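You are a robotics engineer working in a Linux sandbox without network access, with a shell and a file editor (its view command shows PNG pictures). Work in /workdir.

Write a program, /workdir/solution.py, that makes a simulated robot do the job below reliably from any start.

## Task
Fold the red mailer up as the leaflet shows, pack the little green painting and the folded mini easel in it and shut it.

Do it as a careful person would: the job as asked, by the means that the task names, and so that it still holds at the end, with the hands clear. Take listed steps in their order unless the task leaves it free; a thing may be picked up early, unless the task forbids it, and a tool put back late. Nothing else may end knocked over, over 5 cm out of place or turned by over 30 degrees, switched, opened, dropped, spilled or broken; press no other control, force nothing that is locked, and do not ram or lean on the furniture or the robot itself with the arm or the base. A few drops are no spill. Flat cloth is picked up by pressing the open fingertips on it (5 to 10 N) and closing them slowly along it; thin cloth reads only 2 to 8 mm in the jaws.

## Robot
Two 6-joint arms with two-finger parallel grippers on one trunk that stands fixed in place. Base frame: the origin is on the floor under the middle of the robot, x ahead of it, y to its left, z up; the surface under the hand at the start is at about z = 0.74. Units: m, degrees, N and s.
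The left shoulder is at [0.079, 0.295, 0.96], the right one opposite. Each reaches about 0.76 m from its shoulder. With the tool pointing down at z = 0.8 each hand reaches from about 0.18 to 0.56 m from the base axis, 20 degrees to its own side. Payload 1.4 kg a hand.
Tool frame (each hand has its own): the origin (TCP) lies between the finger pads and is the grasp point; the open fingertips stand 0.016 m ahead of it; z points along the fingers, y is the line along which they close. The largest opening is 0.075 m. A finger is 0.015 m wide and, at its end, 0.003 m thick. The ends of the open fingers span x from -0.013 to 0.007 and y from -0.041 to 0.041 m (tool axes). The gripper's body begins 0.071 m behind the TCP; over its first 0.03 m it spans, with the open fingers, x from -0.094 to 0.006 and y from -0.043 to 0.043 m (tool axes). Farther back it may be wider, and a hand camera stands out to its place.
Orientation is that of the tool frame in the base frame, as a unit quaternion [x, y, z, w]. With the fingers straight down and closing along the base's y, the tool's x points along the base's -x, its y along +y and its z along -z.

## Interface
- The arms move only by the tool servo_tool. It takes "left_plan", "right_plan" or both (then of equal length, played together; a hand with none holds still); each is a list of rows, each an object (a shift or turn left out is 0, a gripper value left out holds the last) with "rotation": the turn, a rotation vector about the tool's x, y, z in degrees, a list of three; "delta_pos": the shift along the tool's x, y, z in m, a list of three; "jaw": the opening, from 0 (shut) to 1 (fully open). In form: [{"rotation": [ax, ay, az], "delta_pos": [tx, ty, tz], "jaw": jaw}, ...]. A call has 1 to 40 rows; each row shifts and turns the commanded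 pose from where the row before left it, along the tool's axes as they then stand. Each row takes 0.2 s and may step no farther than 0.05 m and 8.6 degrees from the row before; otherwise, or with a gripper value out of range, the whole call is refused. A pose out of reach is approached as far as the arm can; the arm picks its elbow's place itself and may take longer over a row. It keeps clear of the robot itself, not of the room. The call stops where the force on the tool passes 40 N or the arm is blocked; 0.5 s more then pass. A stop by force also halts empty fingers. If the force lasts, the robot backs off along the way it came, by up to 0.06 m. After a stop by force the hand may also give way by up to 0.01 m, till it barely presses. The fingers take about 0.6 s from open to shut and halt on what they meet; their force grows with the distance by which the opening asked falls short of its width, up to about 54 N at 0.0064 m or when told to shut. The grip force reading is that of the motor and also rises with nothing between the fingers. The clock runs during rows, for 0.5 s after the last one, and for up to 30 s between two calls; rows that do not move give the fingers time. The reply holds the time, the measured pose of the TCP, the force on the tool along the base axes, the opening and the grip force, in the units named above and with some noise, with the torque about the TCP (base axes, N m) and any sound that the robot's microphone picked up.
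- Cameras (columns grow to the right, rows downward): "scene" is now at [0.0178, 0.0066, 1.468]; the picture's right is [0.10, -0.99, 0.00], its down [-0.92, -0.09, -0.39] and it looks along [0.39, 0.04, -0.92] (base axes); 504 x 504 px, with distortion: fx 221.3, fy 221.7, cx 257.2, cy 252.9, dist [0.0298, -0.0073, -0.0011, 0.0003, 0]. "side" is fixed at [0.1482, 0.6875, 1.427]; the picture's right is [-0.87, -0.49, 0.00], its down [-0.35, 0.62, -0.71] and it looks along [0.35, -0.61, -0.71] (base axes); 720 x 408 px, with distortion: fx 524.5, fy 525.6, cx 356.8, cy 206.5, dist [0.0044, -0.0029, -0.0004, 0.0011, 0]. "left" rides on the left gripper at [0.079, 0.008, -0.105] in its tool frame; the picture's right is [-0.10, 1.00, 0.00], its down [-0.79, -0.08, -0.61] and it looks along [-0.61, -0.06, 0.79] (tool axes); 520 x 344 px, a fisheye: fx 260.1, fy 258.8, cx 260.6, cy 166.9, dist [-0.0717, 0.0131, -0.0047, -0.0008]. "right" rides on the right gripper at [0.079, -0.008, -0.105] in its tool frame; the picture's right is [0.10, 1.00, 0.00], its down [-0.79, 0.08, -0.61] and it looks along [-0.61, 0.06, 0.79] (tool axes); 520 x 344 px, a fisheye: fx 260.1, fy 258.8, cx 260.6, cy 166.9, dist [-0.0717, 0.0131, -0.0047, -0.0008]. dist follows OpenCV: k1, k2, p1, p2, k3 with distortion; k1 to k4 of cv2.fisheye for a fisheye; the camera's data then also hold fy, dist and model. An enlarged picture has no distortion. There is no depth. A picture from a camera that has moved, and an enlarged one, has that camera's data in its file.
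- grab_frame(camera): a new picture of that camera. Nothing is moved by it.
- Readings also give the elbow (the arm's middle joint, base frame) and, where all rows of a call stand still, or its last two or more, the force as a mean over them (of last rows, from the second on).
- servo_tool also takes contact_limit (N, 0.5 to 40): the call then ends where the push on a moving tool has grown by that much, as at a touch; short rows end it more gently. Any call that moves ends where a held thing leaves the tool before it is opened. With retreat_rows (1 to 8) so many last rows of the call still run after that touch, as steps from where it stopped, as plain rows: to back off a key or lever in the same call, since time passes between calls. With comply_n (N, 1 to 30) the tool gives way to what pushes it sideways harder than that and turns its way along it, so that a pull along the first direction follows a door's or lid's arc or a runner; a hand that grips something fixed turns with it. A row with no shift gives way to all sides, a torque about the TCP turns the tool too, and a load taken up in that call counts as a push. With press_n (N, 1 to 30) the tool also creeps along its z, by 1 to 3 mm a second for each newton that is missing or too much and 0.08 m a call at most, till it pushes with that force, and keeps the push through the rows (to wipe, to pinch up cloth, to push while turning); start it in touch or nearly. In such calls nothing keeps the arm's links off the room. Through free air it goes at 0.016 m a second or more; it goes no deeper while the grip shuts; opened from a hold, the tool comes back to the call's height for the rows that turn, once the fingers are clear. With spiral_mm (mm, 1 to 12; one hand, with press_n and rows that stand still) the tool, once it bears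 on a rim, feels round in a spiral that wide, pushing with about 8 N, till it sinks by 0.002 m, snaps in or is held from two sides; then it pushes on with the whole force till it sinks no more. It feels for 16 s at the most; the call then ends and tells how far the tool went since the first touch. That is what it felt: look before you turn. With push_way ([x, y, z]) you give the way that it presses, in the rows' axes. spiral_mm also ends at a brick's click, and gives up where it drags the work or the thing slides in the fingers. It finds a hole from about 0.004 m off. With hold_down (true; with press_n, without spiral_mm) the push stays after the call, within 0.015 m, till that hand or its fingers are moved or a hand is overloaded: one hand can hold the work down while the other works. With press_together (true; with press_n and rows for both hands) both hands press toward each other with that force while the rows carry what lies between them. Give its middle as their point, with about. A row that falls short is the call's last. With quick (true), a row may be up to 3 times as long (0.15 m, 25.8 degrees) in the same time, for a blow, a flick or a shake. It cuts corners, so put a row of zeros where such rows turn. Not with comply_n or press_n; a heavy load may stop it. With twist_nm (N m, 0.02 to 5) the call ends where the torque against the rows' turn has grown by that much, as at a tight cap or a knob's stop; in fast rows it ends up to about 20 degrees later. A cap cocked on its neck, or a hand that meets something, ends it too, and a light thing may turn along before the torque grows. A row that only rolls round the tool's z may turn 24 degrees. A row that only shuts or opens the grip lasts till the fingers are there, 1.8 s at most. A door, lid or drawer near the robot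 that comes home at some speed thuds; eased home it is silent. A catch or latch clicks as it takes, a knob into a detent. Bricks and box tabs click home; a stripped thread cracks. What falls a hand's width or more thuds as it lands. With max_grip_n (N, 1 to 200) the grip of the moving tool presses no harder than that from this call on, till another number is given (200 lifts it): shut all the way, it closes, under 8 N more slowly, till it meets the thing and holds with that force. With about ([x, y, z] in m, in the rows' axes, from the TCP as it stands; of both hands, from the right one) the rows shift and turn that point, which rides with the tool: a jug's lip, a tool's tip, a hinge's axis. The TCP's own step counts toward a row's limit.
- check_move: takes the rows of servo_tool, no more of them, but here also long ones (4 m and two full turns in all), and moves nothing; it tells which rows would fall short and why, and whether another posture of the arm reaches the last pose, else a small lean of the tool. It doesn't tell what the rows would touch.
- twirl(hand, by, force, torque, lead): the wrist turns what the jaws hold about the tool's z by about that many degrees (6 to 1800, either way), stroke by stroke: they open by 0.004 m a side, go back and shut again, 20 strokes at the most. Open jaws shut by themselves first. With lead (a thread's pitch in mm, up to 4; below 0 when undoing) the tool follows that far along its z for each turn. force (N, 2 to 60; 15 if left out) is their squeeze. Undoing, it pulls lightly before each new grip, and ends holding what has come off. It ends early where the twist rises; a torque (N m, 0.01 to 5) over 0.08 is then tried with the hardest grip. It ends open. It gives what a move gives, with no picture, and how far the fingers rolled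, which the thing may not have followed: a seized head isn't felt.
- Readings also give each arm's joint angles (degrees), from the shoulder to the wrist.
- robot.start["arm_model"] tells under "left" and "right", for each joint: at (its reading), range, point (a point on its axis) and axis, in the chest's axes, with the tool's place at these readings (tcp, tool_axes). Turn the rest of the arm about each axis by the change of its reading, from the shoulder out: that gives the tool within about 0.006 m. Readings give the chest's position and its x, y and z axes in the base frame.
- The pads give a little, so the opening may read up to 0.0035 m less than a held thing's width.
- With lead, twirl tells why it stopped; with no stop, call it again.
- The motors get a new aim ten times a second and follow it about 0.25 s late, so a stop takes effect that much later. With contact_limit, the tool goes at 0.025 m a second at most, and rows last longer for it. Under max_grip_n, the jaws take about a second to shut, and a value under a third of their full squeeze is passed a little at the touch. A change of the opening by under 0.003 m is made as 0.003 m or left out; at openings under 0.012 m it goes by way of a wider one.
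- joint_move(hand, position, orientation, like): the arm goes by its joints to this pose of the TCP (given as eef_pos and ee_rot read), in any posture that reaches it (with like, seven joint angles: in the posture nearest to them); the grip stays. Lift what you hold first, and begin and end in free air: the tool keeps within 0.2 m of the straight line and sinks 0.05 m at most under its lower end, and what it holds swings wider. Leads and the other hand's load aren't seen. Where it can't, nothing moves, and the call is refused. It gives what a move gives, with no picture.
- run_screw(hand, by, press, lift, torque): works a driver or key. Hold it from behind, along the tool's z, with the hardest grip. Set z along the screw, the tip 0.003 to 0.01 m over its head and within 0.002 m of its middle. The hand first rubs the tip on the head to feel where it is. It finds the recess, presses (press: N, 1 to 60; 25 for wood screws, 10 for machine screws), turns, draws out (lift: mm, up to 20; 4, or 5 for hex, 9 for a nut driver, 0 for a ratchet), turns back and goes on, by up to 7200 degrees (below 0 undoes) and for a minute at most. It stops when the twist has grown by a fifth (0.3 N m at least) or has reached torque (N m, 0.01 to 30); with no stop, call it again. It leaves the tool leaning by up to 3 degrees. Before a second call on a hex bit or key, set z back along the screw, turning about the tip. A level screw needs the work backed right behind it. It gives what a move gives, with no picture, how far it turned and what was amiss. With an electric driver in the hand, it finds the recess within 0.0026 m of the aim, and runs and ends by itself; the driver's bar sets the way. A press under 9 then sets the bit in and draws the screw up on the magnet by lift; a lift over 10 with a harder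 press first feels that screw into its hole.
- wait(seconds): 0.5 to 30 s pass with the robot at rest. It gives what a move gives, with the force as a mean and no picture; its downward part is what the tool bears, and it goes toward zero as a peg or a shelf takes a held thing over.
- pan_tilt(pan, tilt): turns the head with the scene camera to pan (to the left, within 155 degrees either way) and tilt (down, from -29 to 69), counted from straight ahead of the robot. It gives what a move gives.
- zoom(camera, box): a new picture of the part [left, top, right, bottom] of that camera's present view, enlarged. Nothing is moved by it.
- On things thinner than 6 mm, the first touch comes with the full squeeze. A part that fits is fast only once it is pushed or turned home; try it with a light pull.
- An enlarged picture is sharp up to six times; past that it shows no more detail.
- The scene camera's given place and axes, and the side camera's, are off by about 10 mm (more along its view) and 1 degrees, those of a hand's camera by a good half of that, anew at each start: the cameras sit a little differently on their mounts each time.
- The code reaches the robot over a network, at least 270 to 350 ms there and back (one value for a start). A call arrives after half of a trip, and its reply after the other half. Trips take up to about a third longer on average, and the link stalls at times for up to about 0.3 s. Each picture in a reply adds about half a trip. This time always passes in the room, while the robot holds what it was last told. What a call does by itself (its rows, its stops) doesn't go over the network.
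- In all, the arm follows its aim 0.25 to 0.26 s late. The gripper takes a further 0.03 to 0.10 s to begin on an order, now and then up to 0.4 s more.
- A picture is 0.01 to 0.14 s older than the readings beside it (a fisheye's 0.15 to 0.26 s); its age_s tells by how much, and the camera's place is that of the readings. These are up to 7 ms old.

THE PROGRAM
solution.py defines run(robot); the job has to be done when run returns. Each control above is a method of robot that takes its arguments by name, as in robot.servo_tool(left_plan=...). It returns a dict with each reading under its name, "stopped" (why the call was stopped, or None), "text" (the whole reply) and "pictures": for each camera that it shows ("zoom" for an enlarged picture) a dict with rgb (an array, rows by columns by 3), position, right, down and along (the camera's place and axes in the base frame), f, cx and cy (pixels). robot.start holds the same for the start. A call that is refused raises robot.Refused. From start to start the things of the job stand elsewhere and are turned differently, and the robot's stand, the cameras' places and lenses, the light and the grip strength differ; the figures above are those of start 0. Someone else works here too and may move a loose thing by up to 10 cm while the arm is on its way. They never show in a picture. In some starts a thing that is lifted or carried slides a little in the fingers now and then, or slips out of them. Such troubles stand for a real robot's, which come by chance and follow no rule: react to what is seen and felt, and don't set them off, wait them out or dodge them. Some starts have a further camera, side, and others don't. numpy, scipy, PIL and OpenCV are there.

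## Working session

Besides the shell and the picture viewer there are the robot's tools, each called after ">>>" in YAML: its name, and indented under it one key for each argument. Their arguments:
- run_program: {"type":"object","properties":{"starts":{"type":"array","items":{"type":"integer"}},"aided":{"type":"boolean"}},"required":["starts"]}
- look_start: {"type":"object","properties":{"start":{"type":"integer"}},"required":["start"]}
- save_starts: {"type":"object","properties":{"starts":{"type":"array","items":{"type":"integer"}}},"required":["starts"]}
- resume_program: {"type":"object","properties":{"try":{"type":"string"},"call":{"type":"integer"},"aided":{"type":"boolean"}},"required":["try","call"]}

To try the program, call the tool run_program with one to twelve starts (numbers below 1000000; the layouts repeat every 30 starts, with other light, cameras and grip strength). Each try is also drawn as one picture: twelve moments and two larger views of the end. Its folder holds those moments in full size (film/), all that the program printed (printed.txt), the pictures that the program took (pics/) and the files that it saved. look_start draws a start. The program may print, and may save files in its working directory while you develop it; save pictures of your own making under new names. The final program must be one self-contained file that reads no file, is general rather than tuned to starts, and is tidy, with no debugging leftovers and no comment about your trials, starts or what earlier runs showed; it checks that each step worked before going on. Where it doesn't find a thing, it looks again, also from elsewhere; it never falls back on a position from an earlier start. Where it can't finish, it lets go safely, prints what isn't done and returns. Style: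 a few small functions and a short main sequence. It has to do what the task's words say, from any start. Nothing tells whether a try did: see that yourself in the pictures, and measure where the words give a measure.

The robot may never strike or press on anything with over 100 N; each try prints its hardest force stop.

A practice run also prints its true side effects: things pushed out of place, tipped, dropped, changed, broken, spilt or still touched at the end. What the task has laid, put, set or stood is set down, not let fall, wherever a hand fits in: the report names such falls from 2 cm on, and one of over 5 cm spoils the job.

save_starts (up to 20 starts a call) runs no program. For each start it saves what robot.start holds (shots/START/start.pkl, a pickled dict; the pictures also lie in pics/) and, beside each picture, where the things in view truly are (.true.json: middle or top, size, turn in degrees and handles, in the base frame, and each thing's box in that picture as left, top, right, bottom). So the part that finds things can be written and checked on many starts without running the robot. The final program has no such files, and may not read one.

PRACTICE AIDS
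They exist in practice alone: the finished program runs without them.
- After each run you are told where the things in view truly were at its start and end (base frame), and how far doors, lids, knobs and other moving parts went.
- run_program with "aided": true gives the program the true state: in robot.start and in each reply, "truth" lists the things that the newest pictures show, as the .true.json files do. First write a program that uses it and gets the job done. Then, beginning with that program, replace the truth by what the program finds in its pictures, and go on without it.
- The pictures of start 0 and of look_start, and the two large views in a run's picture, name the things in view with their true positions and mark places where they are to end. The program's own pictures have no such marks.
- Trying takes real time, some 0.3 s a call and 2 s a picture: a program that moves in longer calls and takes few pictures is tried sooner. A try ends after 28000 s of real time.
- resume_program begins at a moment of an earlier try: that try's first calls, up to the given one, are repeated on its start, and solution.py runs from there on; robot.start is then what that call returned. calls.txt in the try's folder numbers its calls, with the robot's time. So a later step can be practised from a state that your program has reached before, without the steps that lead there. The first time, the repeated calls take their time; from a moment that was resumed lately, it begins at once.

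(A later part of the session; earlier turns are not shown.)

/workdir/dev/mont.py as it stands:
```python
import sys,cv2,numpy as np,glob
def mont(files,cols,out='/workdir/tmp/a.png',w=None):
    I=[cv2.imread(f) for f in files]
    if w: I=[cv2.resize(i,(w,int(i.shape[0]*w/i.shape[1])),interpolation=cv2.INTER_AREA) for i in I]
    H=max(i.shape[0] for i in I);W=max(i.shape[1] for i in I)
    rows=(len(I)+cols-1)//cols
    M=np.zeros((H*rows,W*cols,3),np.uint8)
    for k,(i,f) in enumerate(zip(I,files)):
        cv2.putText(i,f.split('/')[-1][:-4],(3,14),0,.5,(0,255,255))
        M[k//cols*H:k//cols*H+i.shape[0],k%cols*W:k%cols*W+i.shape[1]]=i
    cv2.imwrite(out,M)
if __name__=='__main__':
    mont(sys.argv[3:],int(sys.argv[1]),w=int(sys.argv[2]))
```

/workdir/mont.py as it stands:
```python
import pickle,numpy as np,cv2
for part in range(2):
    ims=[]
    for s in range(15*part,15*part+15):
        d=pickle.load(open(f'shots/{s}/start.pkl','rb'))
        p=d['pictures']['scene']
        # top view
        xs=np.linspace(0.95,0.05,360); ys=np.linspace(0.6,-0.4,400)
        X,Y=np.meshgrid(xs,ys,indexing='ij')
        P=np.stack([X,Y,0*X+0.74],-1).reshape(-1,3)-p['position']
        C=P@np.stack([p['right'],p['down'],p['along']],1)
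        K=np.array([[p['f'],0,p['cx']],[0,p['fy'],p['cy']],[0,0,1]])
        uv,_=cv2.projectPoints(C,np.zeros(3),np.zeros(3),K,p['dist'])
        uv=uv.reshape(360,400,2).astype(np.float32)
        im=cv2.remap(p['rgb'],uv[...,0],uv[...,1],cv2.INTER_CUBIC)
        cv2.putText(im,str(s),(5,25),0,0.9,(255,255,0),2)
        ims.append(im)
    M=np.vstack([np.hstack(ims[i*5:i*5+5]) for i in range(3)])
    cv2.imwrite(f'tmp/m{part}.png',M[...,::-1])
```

```bash
cd /workdir && for s in 65 69 70 81 86 60 63; do echo == $s; grep -n -A14 "fold_first_side" runs/103_start$s/log.txt | head -16 | cut -c1-230; done; ./sv 103_start86; ./sv 103_start65
```

```text
== 65
11:#19 fold_first_side 0 2 y0  front=86  | g 2 0 f 14 26
12:off 38.39 off 37.15 off 3.05 #20 fold_first_side 0 -0 y0  back=89  | g 12 74 f 14 23
13-   raised front=86 back=92 rfe=91 ro=81 rt=8 ri=16 lfe=90 lbe=89 lt=4 | R[-3 -2 -1] f[1 -1 -1] g49.8 L[4 -6 -6] f[-1 0 21] g73.8
14-   rolled rbe=90 ro=90 rt=68 ri=112 | R[-1 4 -1] f[-3 4 -2] g8.3 L[4 -6 -6] f[0 -1 21] g73.9
15-   stroke  | R[0 2 -3] f[1 -2 16] g9.2 L[3 -6 -6] f[-1 1 19] g74.1
16-   stroke front=82 lfe=77 lbe=84 | R[-1 0 -7] f[-1 -1 9] g9.4 L[4 -5 -7] f[-4 6 14] g73.8
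17-   stroke back=88 lfe=71 lbe=79 | R[-1 -2 -7] f[0 -1 8] g9.2 L[3 -6 -7] f[1 -5 21] g73.6
18-   stroke back=91 | R[1 -4 -7] f[0 -1 17] g9.2 L[3 -9 -8] f[-5 4 13] g73.8
19-   stroke lfe=67 lbe=72 | R[1 -4 -8] f[1 -2 16] g9.0 L[3 -9 -9] f[-3 2 13] g73.9
20-Trying again: the tabs of the right side wall do not click home.
21-#21 attempt 8 -23 y13 * front=51 back=46 rfe=77 rbe=59 ri=73 lbe=76  rt:0/36 | g 75 74 f 20 23
22:l8:35 l8:15 #25 fold_first_side 1 1 y0 * front=87 rfe=69  rfe:69/84 ro:0/48 rt:0/36 rbe:61/90 lfe:90/71 | g 2 0 f 14 27
23:off 37.62 off 35.67 off 13.54 off -32.69 #26 fold_first_side -0 2 y1 * back=92 lbe=82  rbe:61/90 | g 12 74 f 13 25
24-   raised front=86 back=92 rt=29 ri=62 lfe=90 lbe=97 | R[-7 1 1] f[1 -2 2] g50.0 L[1 -10 -7] f[1 0 23] g74.5
25-   rolled ro=16 | R[-2 1 -3] f[-2 3 1] g2.1 L[0 -10 -7] f[2 0 24] g74.2
26-Trying again: the right inner wall does not come down.
== 69
22:#20 fold_first_side 1 1 y0  front=86 ri=7  | g 2 0 f 14 28
23:off 49.52 off 45.19 off 16.15 off -13.97 #21 fold_first_side -0 -0 y0  back=91 lbe=97  | g 13 74 f 13 23
24-   raised front=84 back=92 rfe=91 rw=-3 ro=79 rt=7 ri=18 lfe=91 lbe=104 | R[-2 0 0] f[1 0 -1] g49.9 L[3 -5 -8] f[-2 2 19] g73.8
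25-   rolled front=83 back=91 rbe=90 ro=90 rt=67 ri=113 lfe=87 | R[-5 4 2] f[-4 2 0] g8.5 L[3 -5 -8] f[0 0 20] g73.8
26-   stroke  | R[-3 2 -5] f[-2 1 6] g9.5 L[3 -4 -8] f[0 1 19] g73.6
27-   stroke lfe=76 lbe=98 | R[-3 0 -5] f[-2 1 6] g9.5 L[3 -4 -9] f[-4 4 13] g73.6
28-   stroke lbe=106 | R[-3 -1 -5] f[-3 0 6] g9.5 L[1 -6 -8] f[1 -5 20] g73.8
29-   stroke rt=71 ri=109 lfe=62 lbe=76 | R[-2 0 -7] f[-3 1 10] g9.3 L[4 -6 -11] f[-5 6 11] g73.6
30-   stroke lbe=72 | R[-1 -1 -6] f[-2 -1 12] g9.3 L[4 -8 -11] f[-2 4 14] g73.6
31-Trying again: the tabs of the right side wall do not click home.
32-#22 attempt -8 -13 y5  front=50 back=46 rfe=85 rbe=67 ri=70 lfe=73 lbe=72 li=16  rt:0/44 | g 75 74 f 27 22
33-Trying again: the front wall is not between the fingers.
34-#23 attempt 5 8 y5 * ri=106  rt:0/44 | g 75 73 f 19 28
35-r8:25 r10:25 r12:25 r14:25 r14:25 r14:25 r14:25 r14:25 r14:25 r14:25 r14:25 r14:25 r14:25 r14:25 r14:25 r14:25 r14:25 r14:25 r14:25 r14:25 Trying again: the mailer does not slide to where both hands can fold it.
36-#44 attempt 0 -0 y-0    rt:0/44 | g 75 73 f 13 2
37-r8:25 r10:25 r12:25 r14:25 r14:25 r14:25 r14:25 r14:25 r14:25 r14:25 r14:25 r14:25 r14:25 r14:25 r14:25 r14:25 r14:25 r14:25 r14:25 r14:25 Trying again: the mailer does not slide to where both hands can fold it.
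== 70
15:#20 fold_first_side 0 1 y0  front=86  | g 2 0 f 13 27
16:off 40.42 off 41.04 off 1.81 #21 fold_first_side -0 0 y0  back=91  | g 12 74 f 10 24
17-   raised front=85 back=92 rfe=91 rw=-3 ro=80 rt=8 ri=16 lfe=90 lbe=91 | R[-1 -3 -1] f[2 -2 -2] g50.0 L[1 -7 -8] f[0 -1 20] g74.2
18-   rolled back=91 rbe=90 ro=90 rt=66 ri=113 | R[-1 2 -1] f[-3 2 -4] g8.4 L[1 -6 -8] f[0 1 18] g74.2
19-   stroke lfe=87 | R[0 -1 -3] f[-2 0 16] g9.3 L[1 -6 -8] f[-2 2 17] g74.4
20-   stroke front=82 lfe=74 lbe=85 | R[0 -2 0] f[1 -4 25] g8.6 L[2 -5 -9] f[-3 5 14] g74.1
21-   stroke back=87 lfe=71 | R[0 -3 -3] f[-1 -1 14] g9.1 L[1 -6 -8] f[3 -4 23] g74.0
22-   stroke back=91 | R[1 -5 -5] f[-1 -1 16] g9.2 L[-1 -10 -10] f[-4 5 14] g74.1
23-   stroke lfe=66 lbe=79 | R[1 -5 -6] f[0 -2 20] g9.0 L[-1 -10 -10] f[-5 2 13] g74.2
24-Trying again: the tabs of the right side wall do not click home.
25-#22 attempt 1 -18 y8  front=51 back=46 rbe=55 ri=71 lfe=72 lbe=80 li=13  rt:0/36 ro:0/51 | g 75 74 f 25 24
26-   >> stopped in row 7 (right hand): the held thing left the tool; the commanded pose is now the measured onet: 870.1
27:#23 fold_first_side 6 9 y1  front=85  ro:0/51 rt:0/35 rbe:55/90 | g 3 0 f 15 28
28:off 41.73 off 37.6 off 31.13 off -21.44 #24 fold_first_side -0 3 y0 * back=92 rfe=91  lbe:80/103 lfe:71/91 rbe:55/90 | g 13 74 f 13 23
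29-   raised front=85 back=92 rt=27 ri=63 lfe=90 lbe=103 | R[-5 -2 0] f[0 1 -2] g50.0 L[2 -7 -6] f[0 1 21] g74.0
30-   rolled ro=16 | R[-1 1 -1] f[-3 4 0] g2.1 L[2 -7 -6] f[0 -1 21] g74.1
== 81
11:#25 fold_first_side 0 1 y0  front=86  | g 3 0 f 13 28
12:off 39.2 off 36.51 off 3.87 #26 fold_first_side 0 1 y0  back=92  | g 13 74 f 13 23
13-   raised front=86 back=92 rfe=91 rw=-3 ro=80 rt=9 ri=16 lfe=90 lbe=92 lt=4 | R[-2 -3 1] f[1 0 -1] g49.8 L[2 -8 -7] f[0 0 21] g73.9
14-   rolled back=91 rbe=90 ro=90 rt=67 ri=113 lfe=86 | R[-2 3 1] f[-2 1 -3] g8.4 L[2 -7 -7] f[0 0 19] g73.9
15-   stroke  | R[-1 1 -2] f[0 0 12] g9.3 L[1 -7 -7] f[-1 1 20] g74.1
16-   stroke front=82 lfe=75 lbe=84 | R[-1 -1 2] f[1 -3 26] g8.6 L[3 -6 -8] f[-2 5 14] g73.8
17-   stroke lfe=71 | R[-1 0 -2] f[-1 -1 12] g9.2 L[2 -9 -8] f[3 -6 23] g73.6
18-   stroke rt=63 ri=117 lfe=66 lbe=68 | R[-1 -3 -6] f[-1 0 10] g9.1 L[3 -9 -10] f[-5 5 12] g73.9
19-   stroke lfe=59 lbe=58 | R[1 -5 -5] f[-1 -1 16] g9.0 L[3 -11 -10] f[-4 2 12] g73.9
20-Trying again: the tabs of the right side wall do not click home.
21-#27 attempt -3 -20 y-5  front=47 back=44 rfe=79 rbe=46 ri=72 lfe=90 lbe=60 li=14  lfe:90/44 rt:0/29 | g 75 74 f 27 24
22:#28 fold_first_side 1 1 y1 * front=87  ro:0/47 rt:0/33 rbe:46/86 lfe:90/45 | g 2 0 f 14 29
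23-off -55.33    >> stopped in row 2 (right hand): the held thing left the tool; the commanded pose is now the measured onet: 982.9
24:#29 fold_first_side -2 7 y16 *   ERR 0 -8 y-16 t0 FALLBACK lfe:90/26 front:87/46 rt:0/34 | g 12 74 f 16 22
25-Trying again: the mailer cannot be made out.
26-#30 attempt -1 6 y-3 * front=47 rfe=70 ri=128 lbe=66 li=22  li:22/9 lfe:89/49 rt:0/34 | g 75 74 f 2 3
== 86
11:#23 fold_first_side 0 1 y0  front=87  | g 2 0 f 18 27
12:off 42.49 off 36.01 off 8.25 off -19.33 #24 fold_first_side -0 1 y0  back=91  | g 13 74 f 16 24
13-   raised front=87 back=92 rfe=92 rw=-4 ro=81 rt=9 ri=18 lfe=90 lbe=95 | R[-3 -2 1] f[1 0 -2] g50.0 L[0 -9 -7] f[-1 2 22] g74.2
14-   rolled back=91 rbe=90 ro=90 rt=68 ri=113 | R[-1 3 0] f[-1 2 0] g8.3 L[1 -8 -7] f[3 0 23] g74.2
15-   stroke lbe=90 | R[0 -1 -3] f[1 -3 13] g9.2 L[0 -9 -7] f[0 1 21] g74.3
16-   stroke front=82 lfe=81 lbe=83 | R[0 -3 -5] f[-1 0 8] g9.4 L[2 -9 -7] f[-4 5 15] g74.0
17-   stroke  | R[0 -5 -5] f[-1 -1 12] g9.2 L[0 -12 -8] f[3 -4 23] g73.8
18-   stroke lfe=69 lbe=69 | R[0 -5 -6] f[0 0 14] g9.2 L[1 -10 -9] f[-8 7 11] g74.0
19-   stroke rt=64 ri=116 | R[-1 -7 -7] f[-1 0 12] g8.8 L[2 -11 -10] f[-5 2 13] g74.0
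20-Trying again: the tabs of the right side wall do not click home.
21-#25 attempt -8 -8 y0  front=49 back=46 rbe=50 ri=74 lbe=71 li=15  lfe:89/71 rt:0/35 | g 75 74 f 19 24
22:#26 fold_first_side 1 2 y0 * front=87 lfe=72  ro:0/49 rt:0/35 rbe:50/90 | g 2 0 f 12 28
23:off 35.46 off 37.33 off 4.35 #27 fold_first_side 1 3 y1 * front=81 back=91  lfe:72/89 lbe:71/104 rbe:50/90 | g 12 74 f 12 23
24-Trying again: the mailer's front panel is not folded.
25-#28 attempt 1 -9 y4  front=51 back=47 rbe=58 ri=120 lbe=85  rt:0/36 | g 75 74 f 3 3
26:r8:29 r10:31 r12:35 r14:40 r14:46 r14:53 l14:62 r14:21 r14:29 r14:18 r14:25 r14:33 r14:17 r14:25 #44 fold_first_side 1 1 y0 * front=88  ri:114/68 ro:0/42 rt:0/36 | g 2 0 f 19 28
== 60
13:#22 fold_first_side 0 1 y0  front=87  | g 3 0 f 17 27
14:off 47.01 off 41.7 off 14.45 off -20.47 #23 fold_first_side 0 1 y0  back=91 lfe=99 lbe=93  | g 12 74 f 16 25
15-   raised front=88 back=92 rfe=91 ro=83 rt=7 ri=16 lfe=91 lbe=93 lt=3 | R[-4 -1 1] f[3 -2 0] g50.2 L[0 -8 -7] f[-1 0 22] g74.1
16-   rolled front=87 rbe=90 ro=90 rt=71 ri=109 | R[-1 2 2] f[-3 1 1] g8.4 L[0 -8 -7] f[1 0 22] g74.1
17-   >> heard: click, click
18-   stroke rt=81 ri=100 | R[0 0 -4] f[0 2 7] g9.5 L[0 -9 -6] f[0 4 21] g73.7
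19-#24 slide_tray -2 -3 y1    lfe:103/83 | g 9 74 f 25 24
20-   raised back=89 rt=91 ri=89 lo=76 lt=10 li=18 | R[4 -5 -1] f[1 1 1] g8.7 L[-5 -1 2] f[2 -2 0] g49.8
21-   rolled lbe=90 lo=90 lt=70 li=110 | R[3 -4 -1] f[0 -1 2] g8.7 L[-6 5 3] f[-4 3 2] g8.4
22-   >> heard: click, click
23-   stroke front=89 lt=81 li=99 | R[1 -4 -1] f[0 -1 1] g8.7 L[-4 1 -5] f[-1 1 7] g9.5
24-#25 slide_tray 5 3 y-1 *   | g 9 4 f 9 26
25-#26 fold_second_side 0 -0 y-0    | g 20 4 f 2 2
26-down [-5.1  1.1] [ 1.4 -0.4 -0.8] f 1.1 painting gap 51.7 short -3.52
27-#27 pack -0 -0 y-0    lt:97/84 | g 52 4 f 2 1
28-down [-3.8 -1.7] [2.2 2.2 1.6] f 5.6 #28 is_packed 0 0 y0    lt:100/84 | g 75 4 f 7 1
== 63
15:#18 fold_first_side 0 1 y0  front=86  | g 2 0 f 13 29
16:off 41.54 off 39.72 off 14.45 off -23.3 #19 fold_first_side 0 1 y-0  back=92 lbe=95  | g 12 74 f 13 24
17-   raised front=87 back=92 rfe=91 rw=-3 ro=81 rt=9 ri=16 lfe=91 lbe=99 | R[-2 -3 -1] f[1 -1 -1] g50.4 L[0 -7 -7] f[0 0 22] g74.0
18-   rolled back=91 rbe=90 ro=90 rt=70 ri=110 | R[-2 2 1] f[-4 4 1] g8.8 L[0 -7 -7] f[0 1 22] g74.0
19-   stroke  | R[0 0 0] f[2 -5 24] g8.4 L[0 -7 -7] f[-1 3 19] g74.0
20-   stroke front=86 rt=80 ri=100 lfe=87 lbe=91 | R[0 -1 -3] f[-1 -1 13] g9.6 L[2 -6 -7] f[-6 6 14] g73.6
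21-#20 slide_tray -7 3 y-1 *   ERR 1 3 y-1 t2 lfe:97/73 lbe:92/78 | g 9 74 f 25 23
22-   raised back=89 rt=88 ri=92 lfe=91 lo=74 lt=9 li=19 | R[4 -4 -1] f[3 0 7] g8.8 L[-6 1 1] f[2 -2 0] g50.0
23-   rolled lo=90 lt=77 li=103 | R[1 -3 -1] f[0 -1 5] g8.8 L[-10 6 3] f[-6 2 4] g8.8
24-   >> heard: click, click
25-   stroke front=88 lt=82 li=99 | R[0 -3 -1] f[0 -1 6] g8.8 L[-8 3 -5] f[-3 1 6] g9.6
26-#21 slide_tray 13 2 y1    | g 9 4 f 12 25
27-#22 fold_second_side -0 -0 y-0    | g 20 4 f 3 2
28-down [-4.6  2.6] [ 0.3  0.1 -2.6] f 8.1 painting gap 51.6 short -1.64
29-#23 pack -0 0 y-0    lt:95/82 | g 52 4 f 9 2
30-down [-3.2 -1.3] [3.5 1.6 5.6] f 18.0 #24 is_packed 0 0 y0    lt:96/82 | g 75 4 f 20 1
/workdir/runs/103_start86
put_aside:47 put_aside:62 fold_tray:190 crease_wall:277 crease_wall:291 fold_first_side:305 fold_first_side:393 fold_first_side:437 fold_first_side:586 fold_first_side:626 
/workdir/runs/103_start65
put_aside:47 put_aside:62 fold_tray:153 crease_wall:240 crease_wall:254 fold_first_side:268 fold_first_side:357 fold_first_side:433 fold_first_side:490 fold_first_side:545 
```

```bash
cd /workdir && cat dev/v.py; ls runs/103_start62/pics | tail -30; tail -40 runs/103_start62/calls.txt | cut -c1-150
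```

```text
import pickle,json,glob,sys,time,re
for f in sorted(glob.glob('/workdir/src/*.py')): exec(compile(open(f).read(),f,'exec'))
np.set_printoptions(precision=1,suppress=True,linewidth=200)
def shot(k):
    st=pickle.load(open(f'/workdir/shots/{k}/start.pkl','rb'));T={}
    for f in glob.glob(f'/workdir/shots/{k}/pics/*.true.json'):
        t=json.load(open(f));t=t.get('things',t) if isinstance(t,dict) else t
        T.update({x['name']:x for x in t})
    return st,T
def show(ims,cols,out='/workdir/tmp/a.png'):
    ims=[np.clip(i,0,255).astype('u1') for i in ims];ims+=[ims[0]*0]*(-len(ims)%cols)
    cv2.imwrite(out,np.vstack([np.hstack(ims[i:i+cols]) for i in range(0,len(ims),cols)])[...,::-1])
def label(im,t):
    im=np.ascontiguousarray(np.clip(im,0,255).astype('u1'));cv2.putText(im,str(t),(3,14),0,.5,(0,0,255),1);return im
def pic(f):
    d=json.load(open(f[:-4]+'.json'));d=d.get('camera',d) if isinstance(d.get('camera'),dict) else d;d['rgb']=cv2.imread(f)[...,::-1];return d
def overlay(v,box,angles,k=1):
    im=cv2.resize(v.rgb,None,fx=k,fy=k).clip(0,255).astype('u1')
    for T,p in zip(panel_poses(box,angles),PANELS.values()):
        o=np.vstack([np.linspace(a,b,6) for a,b in panel_sides(p)])
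        cv2.polylines(im,[np.int32(((v.pixels(apply(T,np.insert(o,2,1.4,1)))+.5)*k-.5)*16)],True,(0,255,255),1,cv2.LINE_AA,4)
    return im
FLAT=dict.fromkeys(CREASES,0.)
def sub(f,a,b):
    s=open(f).read();assert a in s,(f,a);open(f,'w').write(s.replace(a,b))
def old_rig(k,t):
    class R: start=shot(k%30)[0]
    rig=Rig(R);rig.nominal={a.name:a.mount for a in rig.arms}
    S=pickle.load(open(sorted(glob.glob(f'/workdir/tmp/s2_{t}_*'))[-1],'rb'));vars(rig).update(S[0])
    for a,v in zip(rig.arms,S[1]): vars(a).update(v)
    return rig
def hand_pic(rig,f):
    a=rig.right if 'right' in f else rig.left;v=View(pic(f))
    q=a.solve(v.pose@inverse(rig.nominal[a.name]),np.array((0,40,100,45,90,0.)))[0];v.pose=a.true_pose(q)@a.mount;return v
def cut(f,a,b,new):
    s=open(f).read();i=s.index(a);j=s.index(b,i) if b else len(s);open(f,'w').write(s[:i]+new+s[j:])
457_zoom.json
457_zoom.png
458_zoom.json
458_zoom.png
460_zoom.json
460_zoom.png
463_right.json
463_right.png
469_zoom.json
469_zoom.png
477_zoom.json
477_zoom.png
478_zoom.json
478_zoom.png
480_zoom.json
480_zoom.png
482_zoom.json
482_zoom.png
484_zoom.json
484_zoom.png
487_zoom.json
487_zoom.png
489_zoom.json
489_zoom.png
491_zoom.json
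491_zoom.png
493_zoom.json
493_zoom.png
495_zoom.json
495_zoom.png
402 948.2 s servo_tool
403 952.3 s servo_tool
404 952.6 s zoom
405 953.9 s zoom
406 956.7 s servo_tool
407 957.1 s zoom
408 961.0 s servo_tool
409 961.4 s grab_frame
410 964.2 s servo_tool
411 965.7 s servo_tool
412 969.3 s servo_tool
413 970.9 s servo_tool
414 972.6 s servo_tool
415 973.0 s zoom
416 975.8 s servo_tool
417 978.8 s servo_tool
418 980.8 s servo_tool
419 982.3 s servo_tool
420 983.6 s servo_tool
421 986.0 s servo_tool
422 990.1 s servo_tool
423 990.5 s zoom
424 992.0 s zoom
425 996.6 s servo_tool
426 997.1 s zoom
427 1000.4 s servo_tool
428 1000.8 s zoom
429 1009.9 s servo_tool
430 1010.3 s zoom
431 1013.6 s servo_tool
432 1014.0 s zoom
433 1023.6 s servo_tool
434 1024.0 s zoom
435 1027.3 s servo_tool
436 1027.7 s zoom
437 1036.9 s servo_tool
438 1037.4 s zoom
439 1040.7 s servo_tool
440 1041.0 s zoom
441 1050.1 s servo_tool
```

View /workdir/runs/103_start62/pics/477_zoom.png

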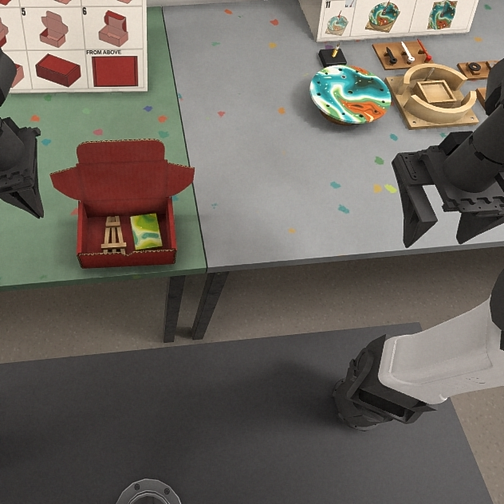

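```bash
cd /workdir && nproc; for s in 63 69 70; do echo == $s; grep -n -B2 -A3 "easel is not" runs/103_start$s/log.txt | head -12 | cut -c1-250; done; echo; grep -n -B1 -A1 ">> stop" runs/103_start6[09]/log.txt | cut -c1-250 | head -40; sed -n 31,60p runs/103_start63/log.txt | tail -22| cut -c1-200; grep corners runs/103_start6[03]/log.txt
```

```text
2
== 63
2-down [-3.6  2.3] [ 2.  -0.5 -1.3] f 1.8 down [-1.2 -0.1] [-0.5 -1.  -1. ] f 0.4 easel gap 46.4 short -23.1
3-   >> stopped in row 8 (right hand): the held thing left the tool; the commanded pose is now the measured onet: 155.8
4:Trying again: the easel is not in the hand.
5-#3 attempt 0 0 y0    | g 75 75 f 6 5
6-down [-3.9 -0.3] [ 0.8 -0.1 -1.4] f 1.2 easel gap 47.2 short -23.78
7-down [-5.4  1.7] [ 5.9 -0.6  0.2] f 5.3 l8:134 r8:59 l8:32 #10 crease_ear 4 4 y0  rfe=91  | g 0 0 f 16 33
== 69
1-down [-1.7 -1.6] [ 0.2  0.7 -0.4] f 0.8 painting gap 51.7 short 0.55
2-down [-3.8  2.3] [ 2.8 -1.9 -1.7] f 1.1 down [-1.6 -1.2] [-0.1 -0.4 -1. ] f 1.2 easel gap 0.0 short -24.71
3:Trying again: the easel is not in the hand.
4-#3 attempt 0 0 y-0    | g 75 75 f 6 4
5-down [-4.  -1.7] [ 1.1  1.5 -2.1] f 5.1 easel gap 47.4 short -26.58
6-down [-3.3  0.5] [ 0.9 -0.6 -1.9] f 1.5 l8:114 l8:33 #9 crease_ear 1 1 y-0  rfe=92  | g 0 0 f 14 35
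== 70
2-down [-3.4  1.8] [ 1.5 -1.2 -1. ] f 1.3 down [-2.2 -1.4] [-0.8 -0.6 -2. ] f 5.6 easel gap 23.6 short 19.15
3-   >> stopped in row 4 (right hand): the held thing left the tool; the commanded pose is now the measured onet: 157.1
4:Trying again: the easel is not in the hand.
5-#3 attempt 0 0 y0    | g 75 75 f 7 4
6-down [-3.3 -1.9] [ 1.4  1.3 -1.2] f 2.7 easel gap 50.6 short 18.2
7-down [-2.7  2.4] [ 2.9 -0.7 -1. ] f 1.9 l8:151 l8:36 #9 crease_ear 2 2 y-0  rfe=92  | g 0 0 f 12 30

runs/103_start60/log.txt-8-#19 curl_side -0 0 y-0  li=14  | g 0 0 f 30 10
runs/103_start60/log.txt:9:   >> stopped in row 10 (left hand): the force on the tool passed its limit at 40 N (the readings are from after the stop); the commanded pose is now the measured onet: 645.0
runs/103_start60/log.txt-10-#20 crease_wall 0 -5 y-3  back=34  | g 0 0 f 15 29
runs/103_start60/log.txt-11-#21 crease_wall 1 2 y1  front=38 rfe=79  | g 0 0 f 8 28
runs/103_start60/log.txt:12:   >> stopped in row 1 (left hand): the force on the tool passed its limit at 40 N (the readings are from after the stop); the commanded pose is now the measured onet: 726.7
runs/103_start60/log.txt-13-#22 fold_first_side 0 1 y0  front=87  | g 3 0 f 17 27
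--
runs/103_start69/log.txt-7-#10 crease_ear -1 1 y-0  lfe=90  | g 0 0 f 33 14
runs/103_start69/log.txt:8:   >> stopped in row 6 (right hand): the force on the tool passed its limit at 40 N (the readings are from after the stop); the commanded pose is now the measured one
runs/103_start69/log.txt-9-Trying again: stopped in row 6 (right hand): the force on the tool passed its limit at 40 N (the readings are from after the stop); the commanded pose is now the measured one.
--
runs/103_start69/log.txt-14-#15 curl_side -1 0 y-0  li=13  | g 0 0 f 29 11
runs/103_start69/log.txt:15:   >> stopped in row 9 (left hand): the force on the tool passed its limit at 40 N (the readings are from after the stop); the commanded pose is now the measured onet: 615.8
runs/103_start69/log.txt-16-#16 crease_wall 1 -5 y-2  back=33 rbe=81  | g 0 0 f 12 27
runs/103_start69/log.txt:17:   >> stopped in row 9 (left hand): the force on the tool passed its limit at 40 N (the readings are from after the stop); the commanded pose is now the measured onet: 658.0
runs/103_start69/log.txt-18-#17 crease_wall 1 3 y2    | g 0 0 f 3 29
#28 let_go_lid -2 0 y-1    lt:100/82 | g 4 75 f 10 10
#29 let_go_lid 0 1 y-1    lt:100/82 rt:100/86 | g 75 5 f 8 12
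#30 fold_flap -0 -0 y0  flap=6 lw=165  lt:102/82 rt:100/86 | g 75 5 f 0 0
   . front=90 back=90 rw=104 lw=172 | R[2 -2 0] f[1 -2 0] g58.0 L[-4 0 3] f[0 0 11] g4.8
   . flap=116 | R[1 0 -2] f[2 -4 5] g58.0 L[-5 0 3] f[2 1 8] g4.4
   . lid=4 | R[1 0 -2] f[0 -2 3] g34.8 L[-4 2 3] f[1 -1 10] g4.4
   .  | R[1 0 -2] f[-1 -1 0] g34.8 L[-5 1 3] f[1 -2 11] g4.4
#31 fold_flap 1 3 y1  flap=111  lt:102/82 rt:101/86 | g 35 4 f 7 12
#32 let_go_lid 0 -1 y0  flap=117  lt:104/82 rt:101/86 | g 35 75 f 3 2
   >> stopped in row 2 (right hand): the held thing left the tool; the commanded pose is now the measured onet: 1059.4
   . lw=104 | R[0 -4 -2] f[0 -1 5] g34.4 L[0 0 -4] f[0 2 13] g0.0
   . back=91 lid=15 | R[0 -3 0] f[0 1 4] g34.4 L[0 0 -4] f[0 2 13] g0.0
   . lid=28 | R[1 -4 -1] f[0 0 5] g37.2 L[0 0 -4] f[0 1 13] g0.0
   . lid=41 | R[1 -4 0] f[2 -3 7] g38.0 L[0 0 -4] f[1 1 13] g0.0
   . back=90 lid=55 flap=112 | R[2 -4 -1] f[-2 -1 3] g41.2 L[1 1 -4] f[0 2 14] g0.0
   . lid=63 | R[2 -3 -3] f[0 -2 4] g41.2 L[1 1 -4] f[0 1 14] g0.0
   . lid=68 | R[2 -3 -4] f[0 -3 3] g41.2 L[1 1 -4] f[-1 2 14] g0.0
   . lid=71 | R[3 -3 -4] f[0 -2 2] g41.2 L[1 1 -4] f[0 2 13] g0.0
   . back=91 lid=77 flap=100 | R[4 -2 -6] f[1 -2 3] g60.4 L[1 1 -4] f[0 1 15] g0.0
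   . lid=81 | R[-4 9 2] f[0 1 13] g63.6 L[2 1 -3] f[0 0 -2] g0.0
#33 check_shut -0 1 y2  rw=90 lw=90  rt:102/86 lt:105/82 rw:90/104 lw:90/103 | g 63 0 f 13 17
lid 83.26
runs/103_start60/log.txt:corners [  4.9 -28.1   0. ] [64.1 51.7 17. ]
runs/103_start60/log.txt:corners [-49.6 -39.6   0. ] [-1.5 51.8 18. ]
runs/103_start63/log.txt:corners [  6.3 -21.6   0. ] [63.7 57.  17. ]
runs/103_start63/log.txt:corners [-49.8 -49.3   0. ] [-1.8 41.6 18. ]
```

```bash
cd /workdir && for s in 69 70; do ./sv 103_start$s | tail -1; ls runs/103_start$s/pics/*right.png | sed -n '9,14p' | tr '\n' ' '; echo; done; python3 dev/mont.py 3 480 $(ls runs/103_start69/pics/*right.png | sed -n '10,12p') $(ls runs/103_start70/pics/*right.png | sed -n '10,12p')
```

```text
put_aside:47 put_aside:63 put_aside:77 fold_tray:149 crease_wall:256 crease_wall:274 crease_wall:294 fold_first_side:312 fold_first_side:400 fold_first_side:420 fold_first_side:563 fold_first_side:691 
runs/103_start69/pics/030_right.png runs/103_start69/pics/067_right.png runs/103_start69/pics/087_right.png runs/103_start69/pics/104_right.png runs/103_start69/pics/141_right.png runs/103_start69/pics/143_right.png 
put_aside:47 put_aside:62 put_aside:80 fold_tray:151 crease_wall:254 crease_wall:268 fold_first_side:282 fold_first_side:369 fold_first_side:431 fold_first_side:466 fold_first_side:524 
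runs/103_start70/pics/030_right.png runs/103_start70/pics/067_right.png runs/103_start70/pics/086_right.png runs/103_start70/pics/107_right.png runs/103_start70/pics/144_right.png runs/103_start70/pics/146_right.png 
```

View /workdir/tmp/a.png

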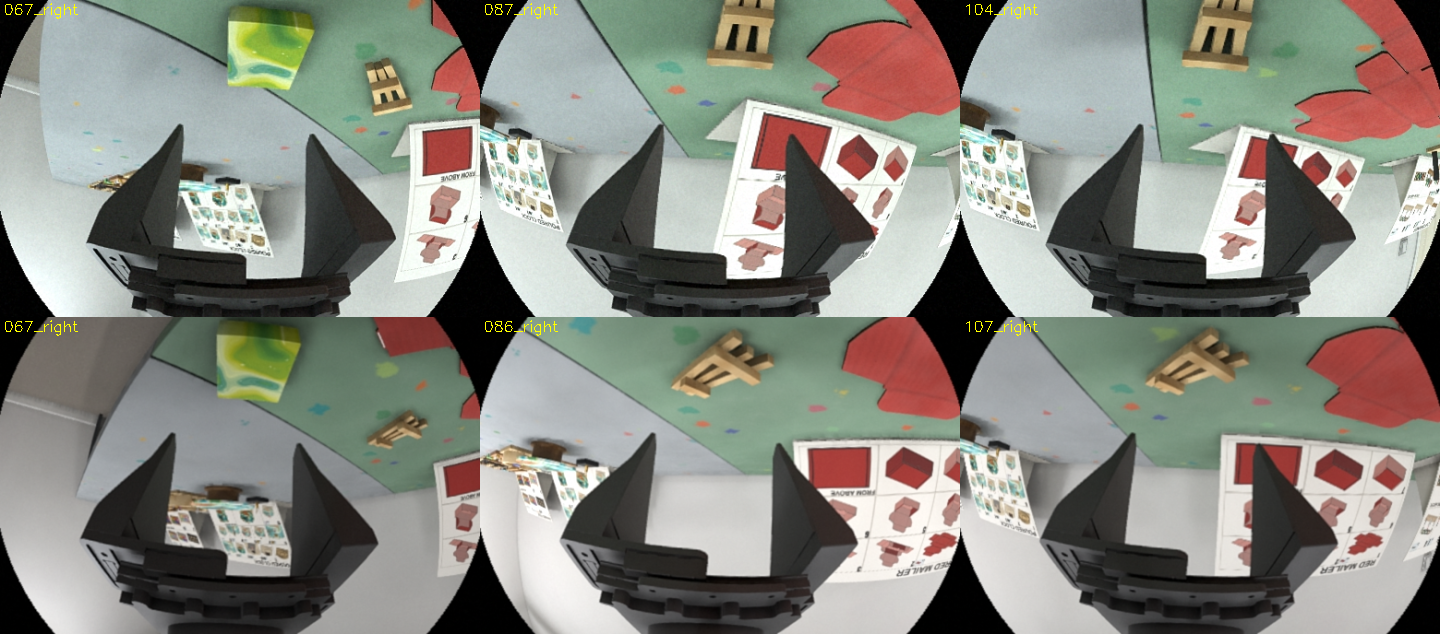

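```bash
cd /workdir && ls runs/103_start63 | grep -v look_ | head -30; ls runs/103_start63/film; ls runs/103_start63/pics | tail -12; cat dev/harness.py | head -80
```

```text
calls.txt
film
film.png
log.txt
pics
printed.txt
saved.txt
solution.py
00_0s.png
01_30s.png
02_72s.png
03_130s.png
04_191s.png
05_271s.png
06_377s.png
07_522s.png
08_682s.png
09_845s.png
10_993s.png
11_1124s.png
497_zoom.json
497_zoom.png
498_zoom.json
498_zoom.png
508_zoom.json
508_zoom.png
512_zoom.json
512_zoom.png
551_zoom.json
551_zoom.png
554_right.json
554_right.png
import pickle,glob,os
np.set_printoptions(precision=1,suppress=True,linewidth=200)
TN={'front wall':'front','back wall':'back','lid':'lid','tuck flap':'flap'}
def tname(n):
    n=n[11:];return TN.get(n) or n.replace(' wall top',' top').replace(' wall','').replace('lid wing','wing')
def short(n): return ''.join(w[0] for w in n.split()) if ' ' in n else n
def truth_of(r):
    t=r.get('truth') or []
    if isinstance(t,dict): t=t.get('things',t)
    return {x['name']:x for x in t}
_play=Rig.play
def _p(s,*a,**k):
    n=len(s.heard)
    try: return _play(s,*a,**k)
    finally:
        for l in s.heard[n:].split('\n'):
            if any(w in l.lower() for w in('reach','stopped in','click','thud','sound','heard','crack','left the')): print('   >>',l[:170])
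Rig.play=_p
_take=Rig.take;FMAX={}
def _t(s,r):
    _take(s,r)
    for a in s.arms: a.moment=np.array(r.get(a.name+'_moment',[0,0,0]))*1000;FMAX[a.name[0]]=max(FMAX.get(a.name[0],0),np.linalg.norm(a.force))
    return r
Rig.take=_t
SEEN={}
def real(rig): return type(rig.robot).__name__!='Sim'
def zoom_at(rig,cam,at=(0,20,50),r=190):
    p=rig.cams[cam];C=np.array([p['right'],p['down'],p['along']])@(apply(rig.box,at)-np.array(p['position'])*1000)
    c=C[:2]/C[2]*p['f']+[p['cx'],p['cy']];w=r*p['f']/C[2];h=w*(1 if cam=='scene' else .7)
    return rig.robot.zoom(camera=cam,box=[c[0]-w,c[1]-h,c[0]+w,c[1]+h])
def true_state(rig,reply=None):
    if not real(rig):
        B=rig.robot.body('base');return planar(*B[:2,3],np.degrees(np.arctan2(B[1,0],B[0,0])),740),rig.robot.angles(),0
    T=truth_of(reply or rig.robot.wait(seconds=.5));m=T.get('red mailer')
    A={tname(n):t['now'] for n,t in T.items() if 'now' in t and 'red' in n}
    for w in ('front','back'):
        e=T.get('red mailer right %s ear'%w) or T.get('red mailer left %s ear'%w)
        if w not in A and e:
            x=np.array(e['axis']);x=x*np.sign(x[2]) if abs(x[2])>.1 else None
            if x is not None: A[w]=np.degrees(np.arctan2(x[2],x@rig.box[:3,1]*(1 if w=='back' else -1)))
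    return (planar(*np.array(m['centre'][:2])*1000,m['yaw'],740) if m else rig.box),A,m and m['tilt']
def note(rig,tag,cam=None,**k):
    hs=' '.join('%s%s f%s g%.1f m%.0f'%(a.name[0].upper(),(rig.tip(a)-rig.aim(a).at).round().astype(int),(rig.box[:3,:3].T@a.force*[a.side,1,1]).round().astype(int),a.gap,rig.box[:3,0]@getattr(a,'moment',UP)) for a in rig.arms)
    if not real(rig): return rig.robot.note(tag+(' '+hs if tag[-1]=='*' else ''))
    r=None
    for c in (cam or '').split(): r=zoom_at(rig,c,**k) if c in('scene','side') else rig.robot.grab_frame(camera=c)
    B,A,tilt=true_state(rig,r);D=inverse(rig.box)@(getattr(rig,'W',np.eye(4)) if tilt is not None else np.eye(4))@B
    print(tag,'| box %.0f %.0f y%.0f t%s |'%(*D[:2,3],unspin(D[:3,:3])[2],tilt),' '.join('%s=%.0f'%(short(n),A[n]) for n in CREASES if n in A and abs(A[n]-SEEN.get(n,0))>(.6 if n in("front","back") else 1.5) and not SEEN.update({n:A[n]})),'|',hs)
def true_look(rig):
    B,A,_=true_state(rig,zoom_at(rig,'scene') if real(rig) else None);rig.box=B;rig.angles.update(A)
def save(rig,tag=''):
    if not real(rig): return
    r=rig.robot.wait(seconds=.5)
    pickle.dump(({k:v for k,v in vars(rig).items() if k not in('robot','left','right','arms','go')},[dict(vars(a),goal=vars(a.goal)) for a in rig.arms]),open('/workdir/tmp/s2_%s_%s.pkl'%(r['t'],r['right_eef_pos'][0]),'wb'));open('saved.txt','a').write('SAVED %s %s\n'%(tag,r['t']))
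def load(robot):
    st=dict(robot.start);s0=pickle.load(open('/workdir/shots/14/start.pkl','rb'))
    class R: start={**s0,**st,**({'pictures':s0['pictures']} if st['t'] else {})}
    rig=Rig(R);rig.robot=robot
    if not real(rig): look(rig);return rig
    if st['t']==0: rig.cams=st['pictures'];return rig
    f=min(sorted(glob.glob('/workdir/tmp/s[t2]_*.pkl'),key=os.path.getmtime)[::-1],key=lambda f:abs(float(f.split('_')[1])-st['t'])+1000*abs(float(f.split('_')[2][:-4])-st['right_eef_pos'][0]))
    S=pickle.load(open(f,'rb'))
    if 'st_' in f:
        rig.box=pose(S['B'][:3,:3],S['B'][:3,3]*1000);rig.cams={'scene':S['sc'],'side':S['side']}
        for a in rig.arms: a.offsets=np.degrees(S['dq'][a.name]);a.shift=S['db'][a.name]*1000;a.anchor();T=S['cmd'][a.name];a.command=pose(T[:3,:3],T[:3,3]*1000)
    else:
        vars(rig).update(S[0])
        for a,v in zip(rig.arms,S[1]): a.effort=1.;vars(a).update(v);a.goal=Goal(**a.goal)
    return rig
def log(*a,**k): print(*[round(float(x),2) if isinstance(x,(float,np.floating)) else x for x in a],**k)
def true_look(rig,tag=''):
    if not real(rig):
        B,A,_=true_state(rig);rig.box=B;rig.angles.update(A);return
    z=rig.robot.zoom;got=[]
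    class P:
        def zoom(s,**k): got.append(z(**k));return got[-1]
    rob,rig.robot=rig.robot,P();v=rig.overhead(apply(rig.box,(0,130,0)),275);rig.robot=rob
    B,A,tilt=true_state(rig,got[0]);before=rig.box,dict(rig.angles)
    if tilt is not None: rig.box=rig.W@B
    rig.angles.update(A);rig.looks=getattr(rig,'looks',0)+1
```

```bash
cd /workdir && python3 - <<'E'
import cv2,numpy as np
ims=[]
for f in ['runs/103_start63/pics/497_zoom.png','runs/103_start63/pics/512_zoom.png','runs/103_start63/pics/551_zoom.png']:
    im=cv2.imread(f);h,w=im.shape[:2];ims.append(cv2.resize(im[int(h*.35):int(h*.85),int(w*.25):int(w*.75)],(480,480),interpolation=cv2.INTER_CUBIC))
im=cv2.imread('runs/103_start63/pics/554_right.png');ims.append(cv2.resize(im[::-1,::-1][:, 88:432],(480,480)))
cv2.imwrite('tmp/a.png',np.hstack(ims))
E
```

```text
(no output)
```

View /workdir/tmp/a.png

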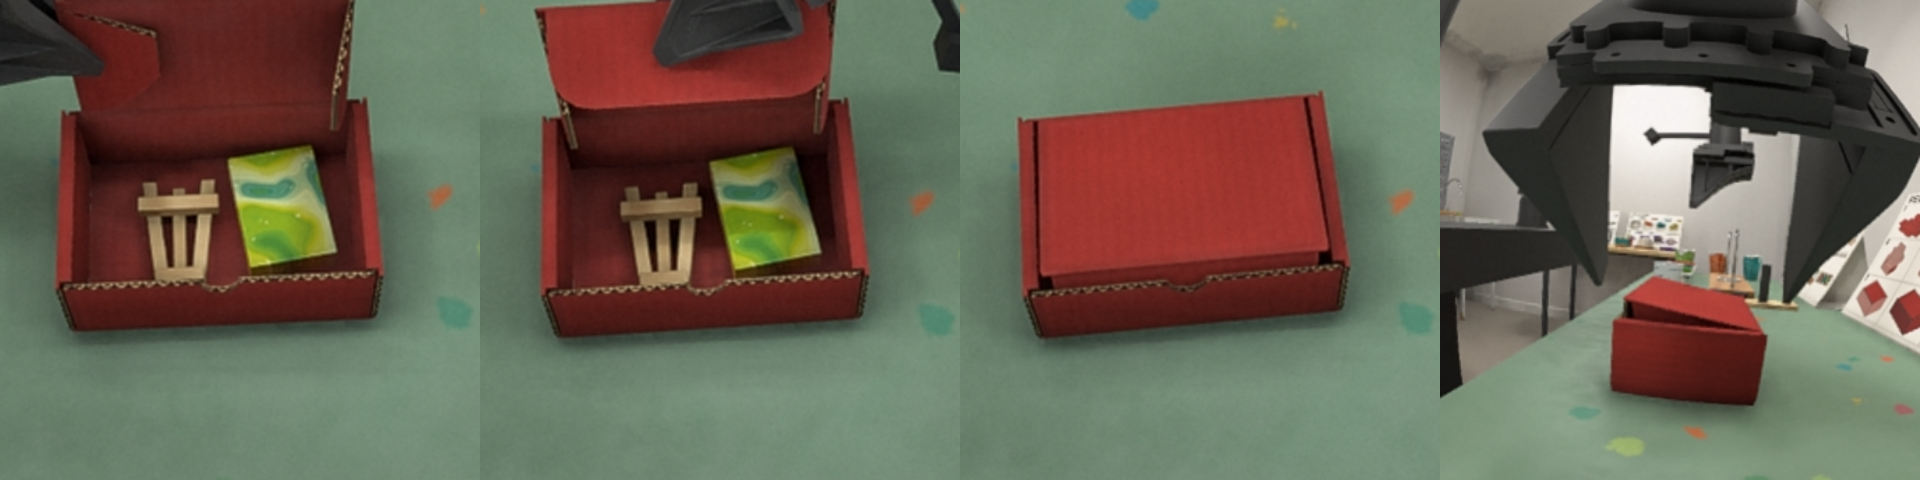

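```bash
cd /workdir && grep -n -i "finger\|mesh" dev/sim.py | head -10; cat tmp/k.py; cat dev/tr.py
```

```text
10:def finger_parts():
19:        s.arms={h:Arm(h,st) for h in ('left','right')};s.meshes={}
20:        def mesh(name,V,attr,col):
21:            V=np.array(V,float);s.meshes[name]=(V,ConvexHull(V).simplices,col);return f'<geom name="{name}" type="mesh" mesh="{name}" {attr}/>'
34:                if i in (1,2,3,4): X+=mesh(f'{H}.link{i}',cyl(a.points[i],a.points[i+1],32),c,(200,200,200) if i<3 else (80,80,80))
38:            X+=mesh(H+'.plate',cub((-94,-40,-90),(6,40,-68)),c,g)+mesh(H+'.motor',cyl((-44,0,-90),(-44,0,-195),29),c,g)+mesh(H+'.stalk',cub((-20,-7,-128),(80,7,-114)),c,g)+mesh(H+'.cam',cub((72,y-14,-132),(104,y+14,-100)),c,g)
40:                X+=f'<body gravcomp="1"><joint name="{h}{n}" type="slide" axis="0 {k} 0" range="0 .0375" damping="400" armature="5"/>'+''.join(mesh(f'{H}.{n}{i}',V*[1,k,1],c,(60,70,110) if k>0 else (70,70,70)) for i,V in enumerate(finger_parts()))+'</body>'
46:            x=mesh(n,np.vstack([np.c_[o,np.full(len(o),z)] for z in (.05,CARD-.05)]),'contype="8" conaffinity="9" density="160" friction=".4"',(215,70,60))
54:                X+=f'<body name="{n}" pos="{S(p)} {.74+sz[2]/1000}"><freejoint/>'+mesh(n,cub(-np.array(sz),sz),'contype="8" conaffinity="9" mass=".025" friction=".5"',(150,190,60))+'</body>'
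56:        <asset>{''.join(f'<mesh name="{n}" vertex="{S(v[0]/1000)}"/>' for n,v in s.meshes.items())}</asset>
exec(open('dev/v.py').read())
exec(open('dev/kin.py').read())
require=lambda *a:0;ELBOW,ARMS=42,15
log=note=look=lambda *a,**k:0
scan_crease=Rig.hand_view=lambda *a:90
def confirm(rig,e,*a): rig.angles.update(e)
def keep_in_reach(rig,*a): rise(rig,*rig.arms)
ALL=lambda L,R:[(crease_ear,a,e) for a in (R,L) for e in (1,-1)]+[(curl_side,L),(curl_side,R),(crease_wall,R,1),(crease_wall,R,-1),(crease_wall,R,1),(crease_wall,R,-1),(fold_first_side,),(fold_second_side,),(shut_lid,),(shut_lid,),(let_go,)]
def check(box,seq=ALL,below=0):
    s=Sim();rig=Rig(s);s.attach(rig);L,R=rig.left,rig.right;rig.box=planar(*box,740)
    park(rig,L,R);rise(rig,L,R)
    for f,*a in seq(L,R):
        s.step=f.__name__+(str(a[1]) if len(a)==2 and type(a[1])==int else '')
        try: f(rig,*a)
        except Failed as e: print(s.step,e);s.attach(rig)
    return s.report(below)
if len(sys.argv)>1:
    for b in eval(sys.argv[1]): print(b,check(b))
def _traced(f):
    def g(rig,arm):
        go=rig.go
        def h(a,*k,**kw):
            go(a,*k,**kw)
            if a is arm: note(rig,'.')
        rig.go=h
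        try: return f(rig,arm)
        finally: del rig.go
    return g
tuck=_traced(tuck);fold_flap=_traced(fold_flap)
```

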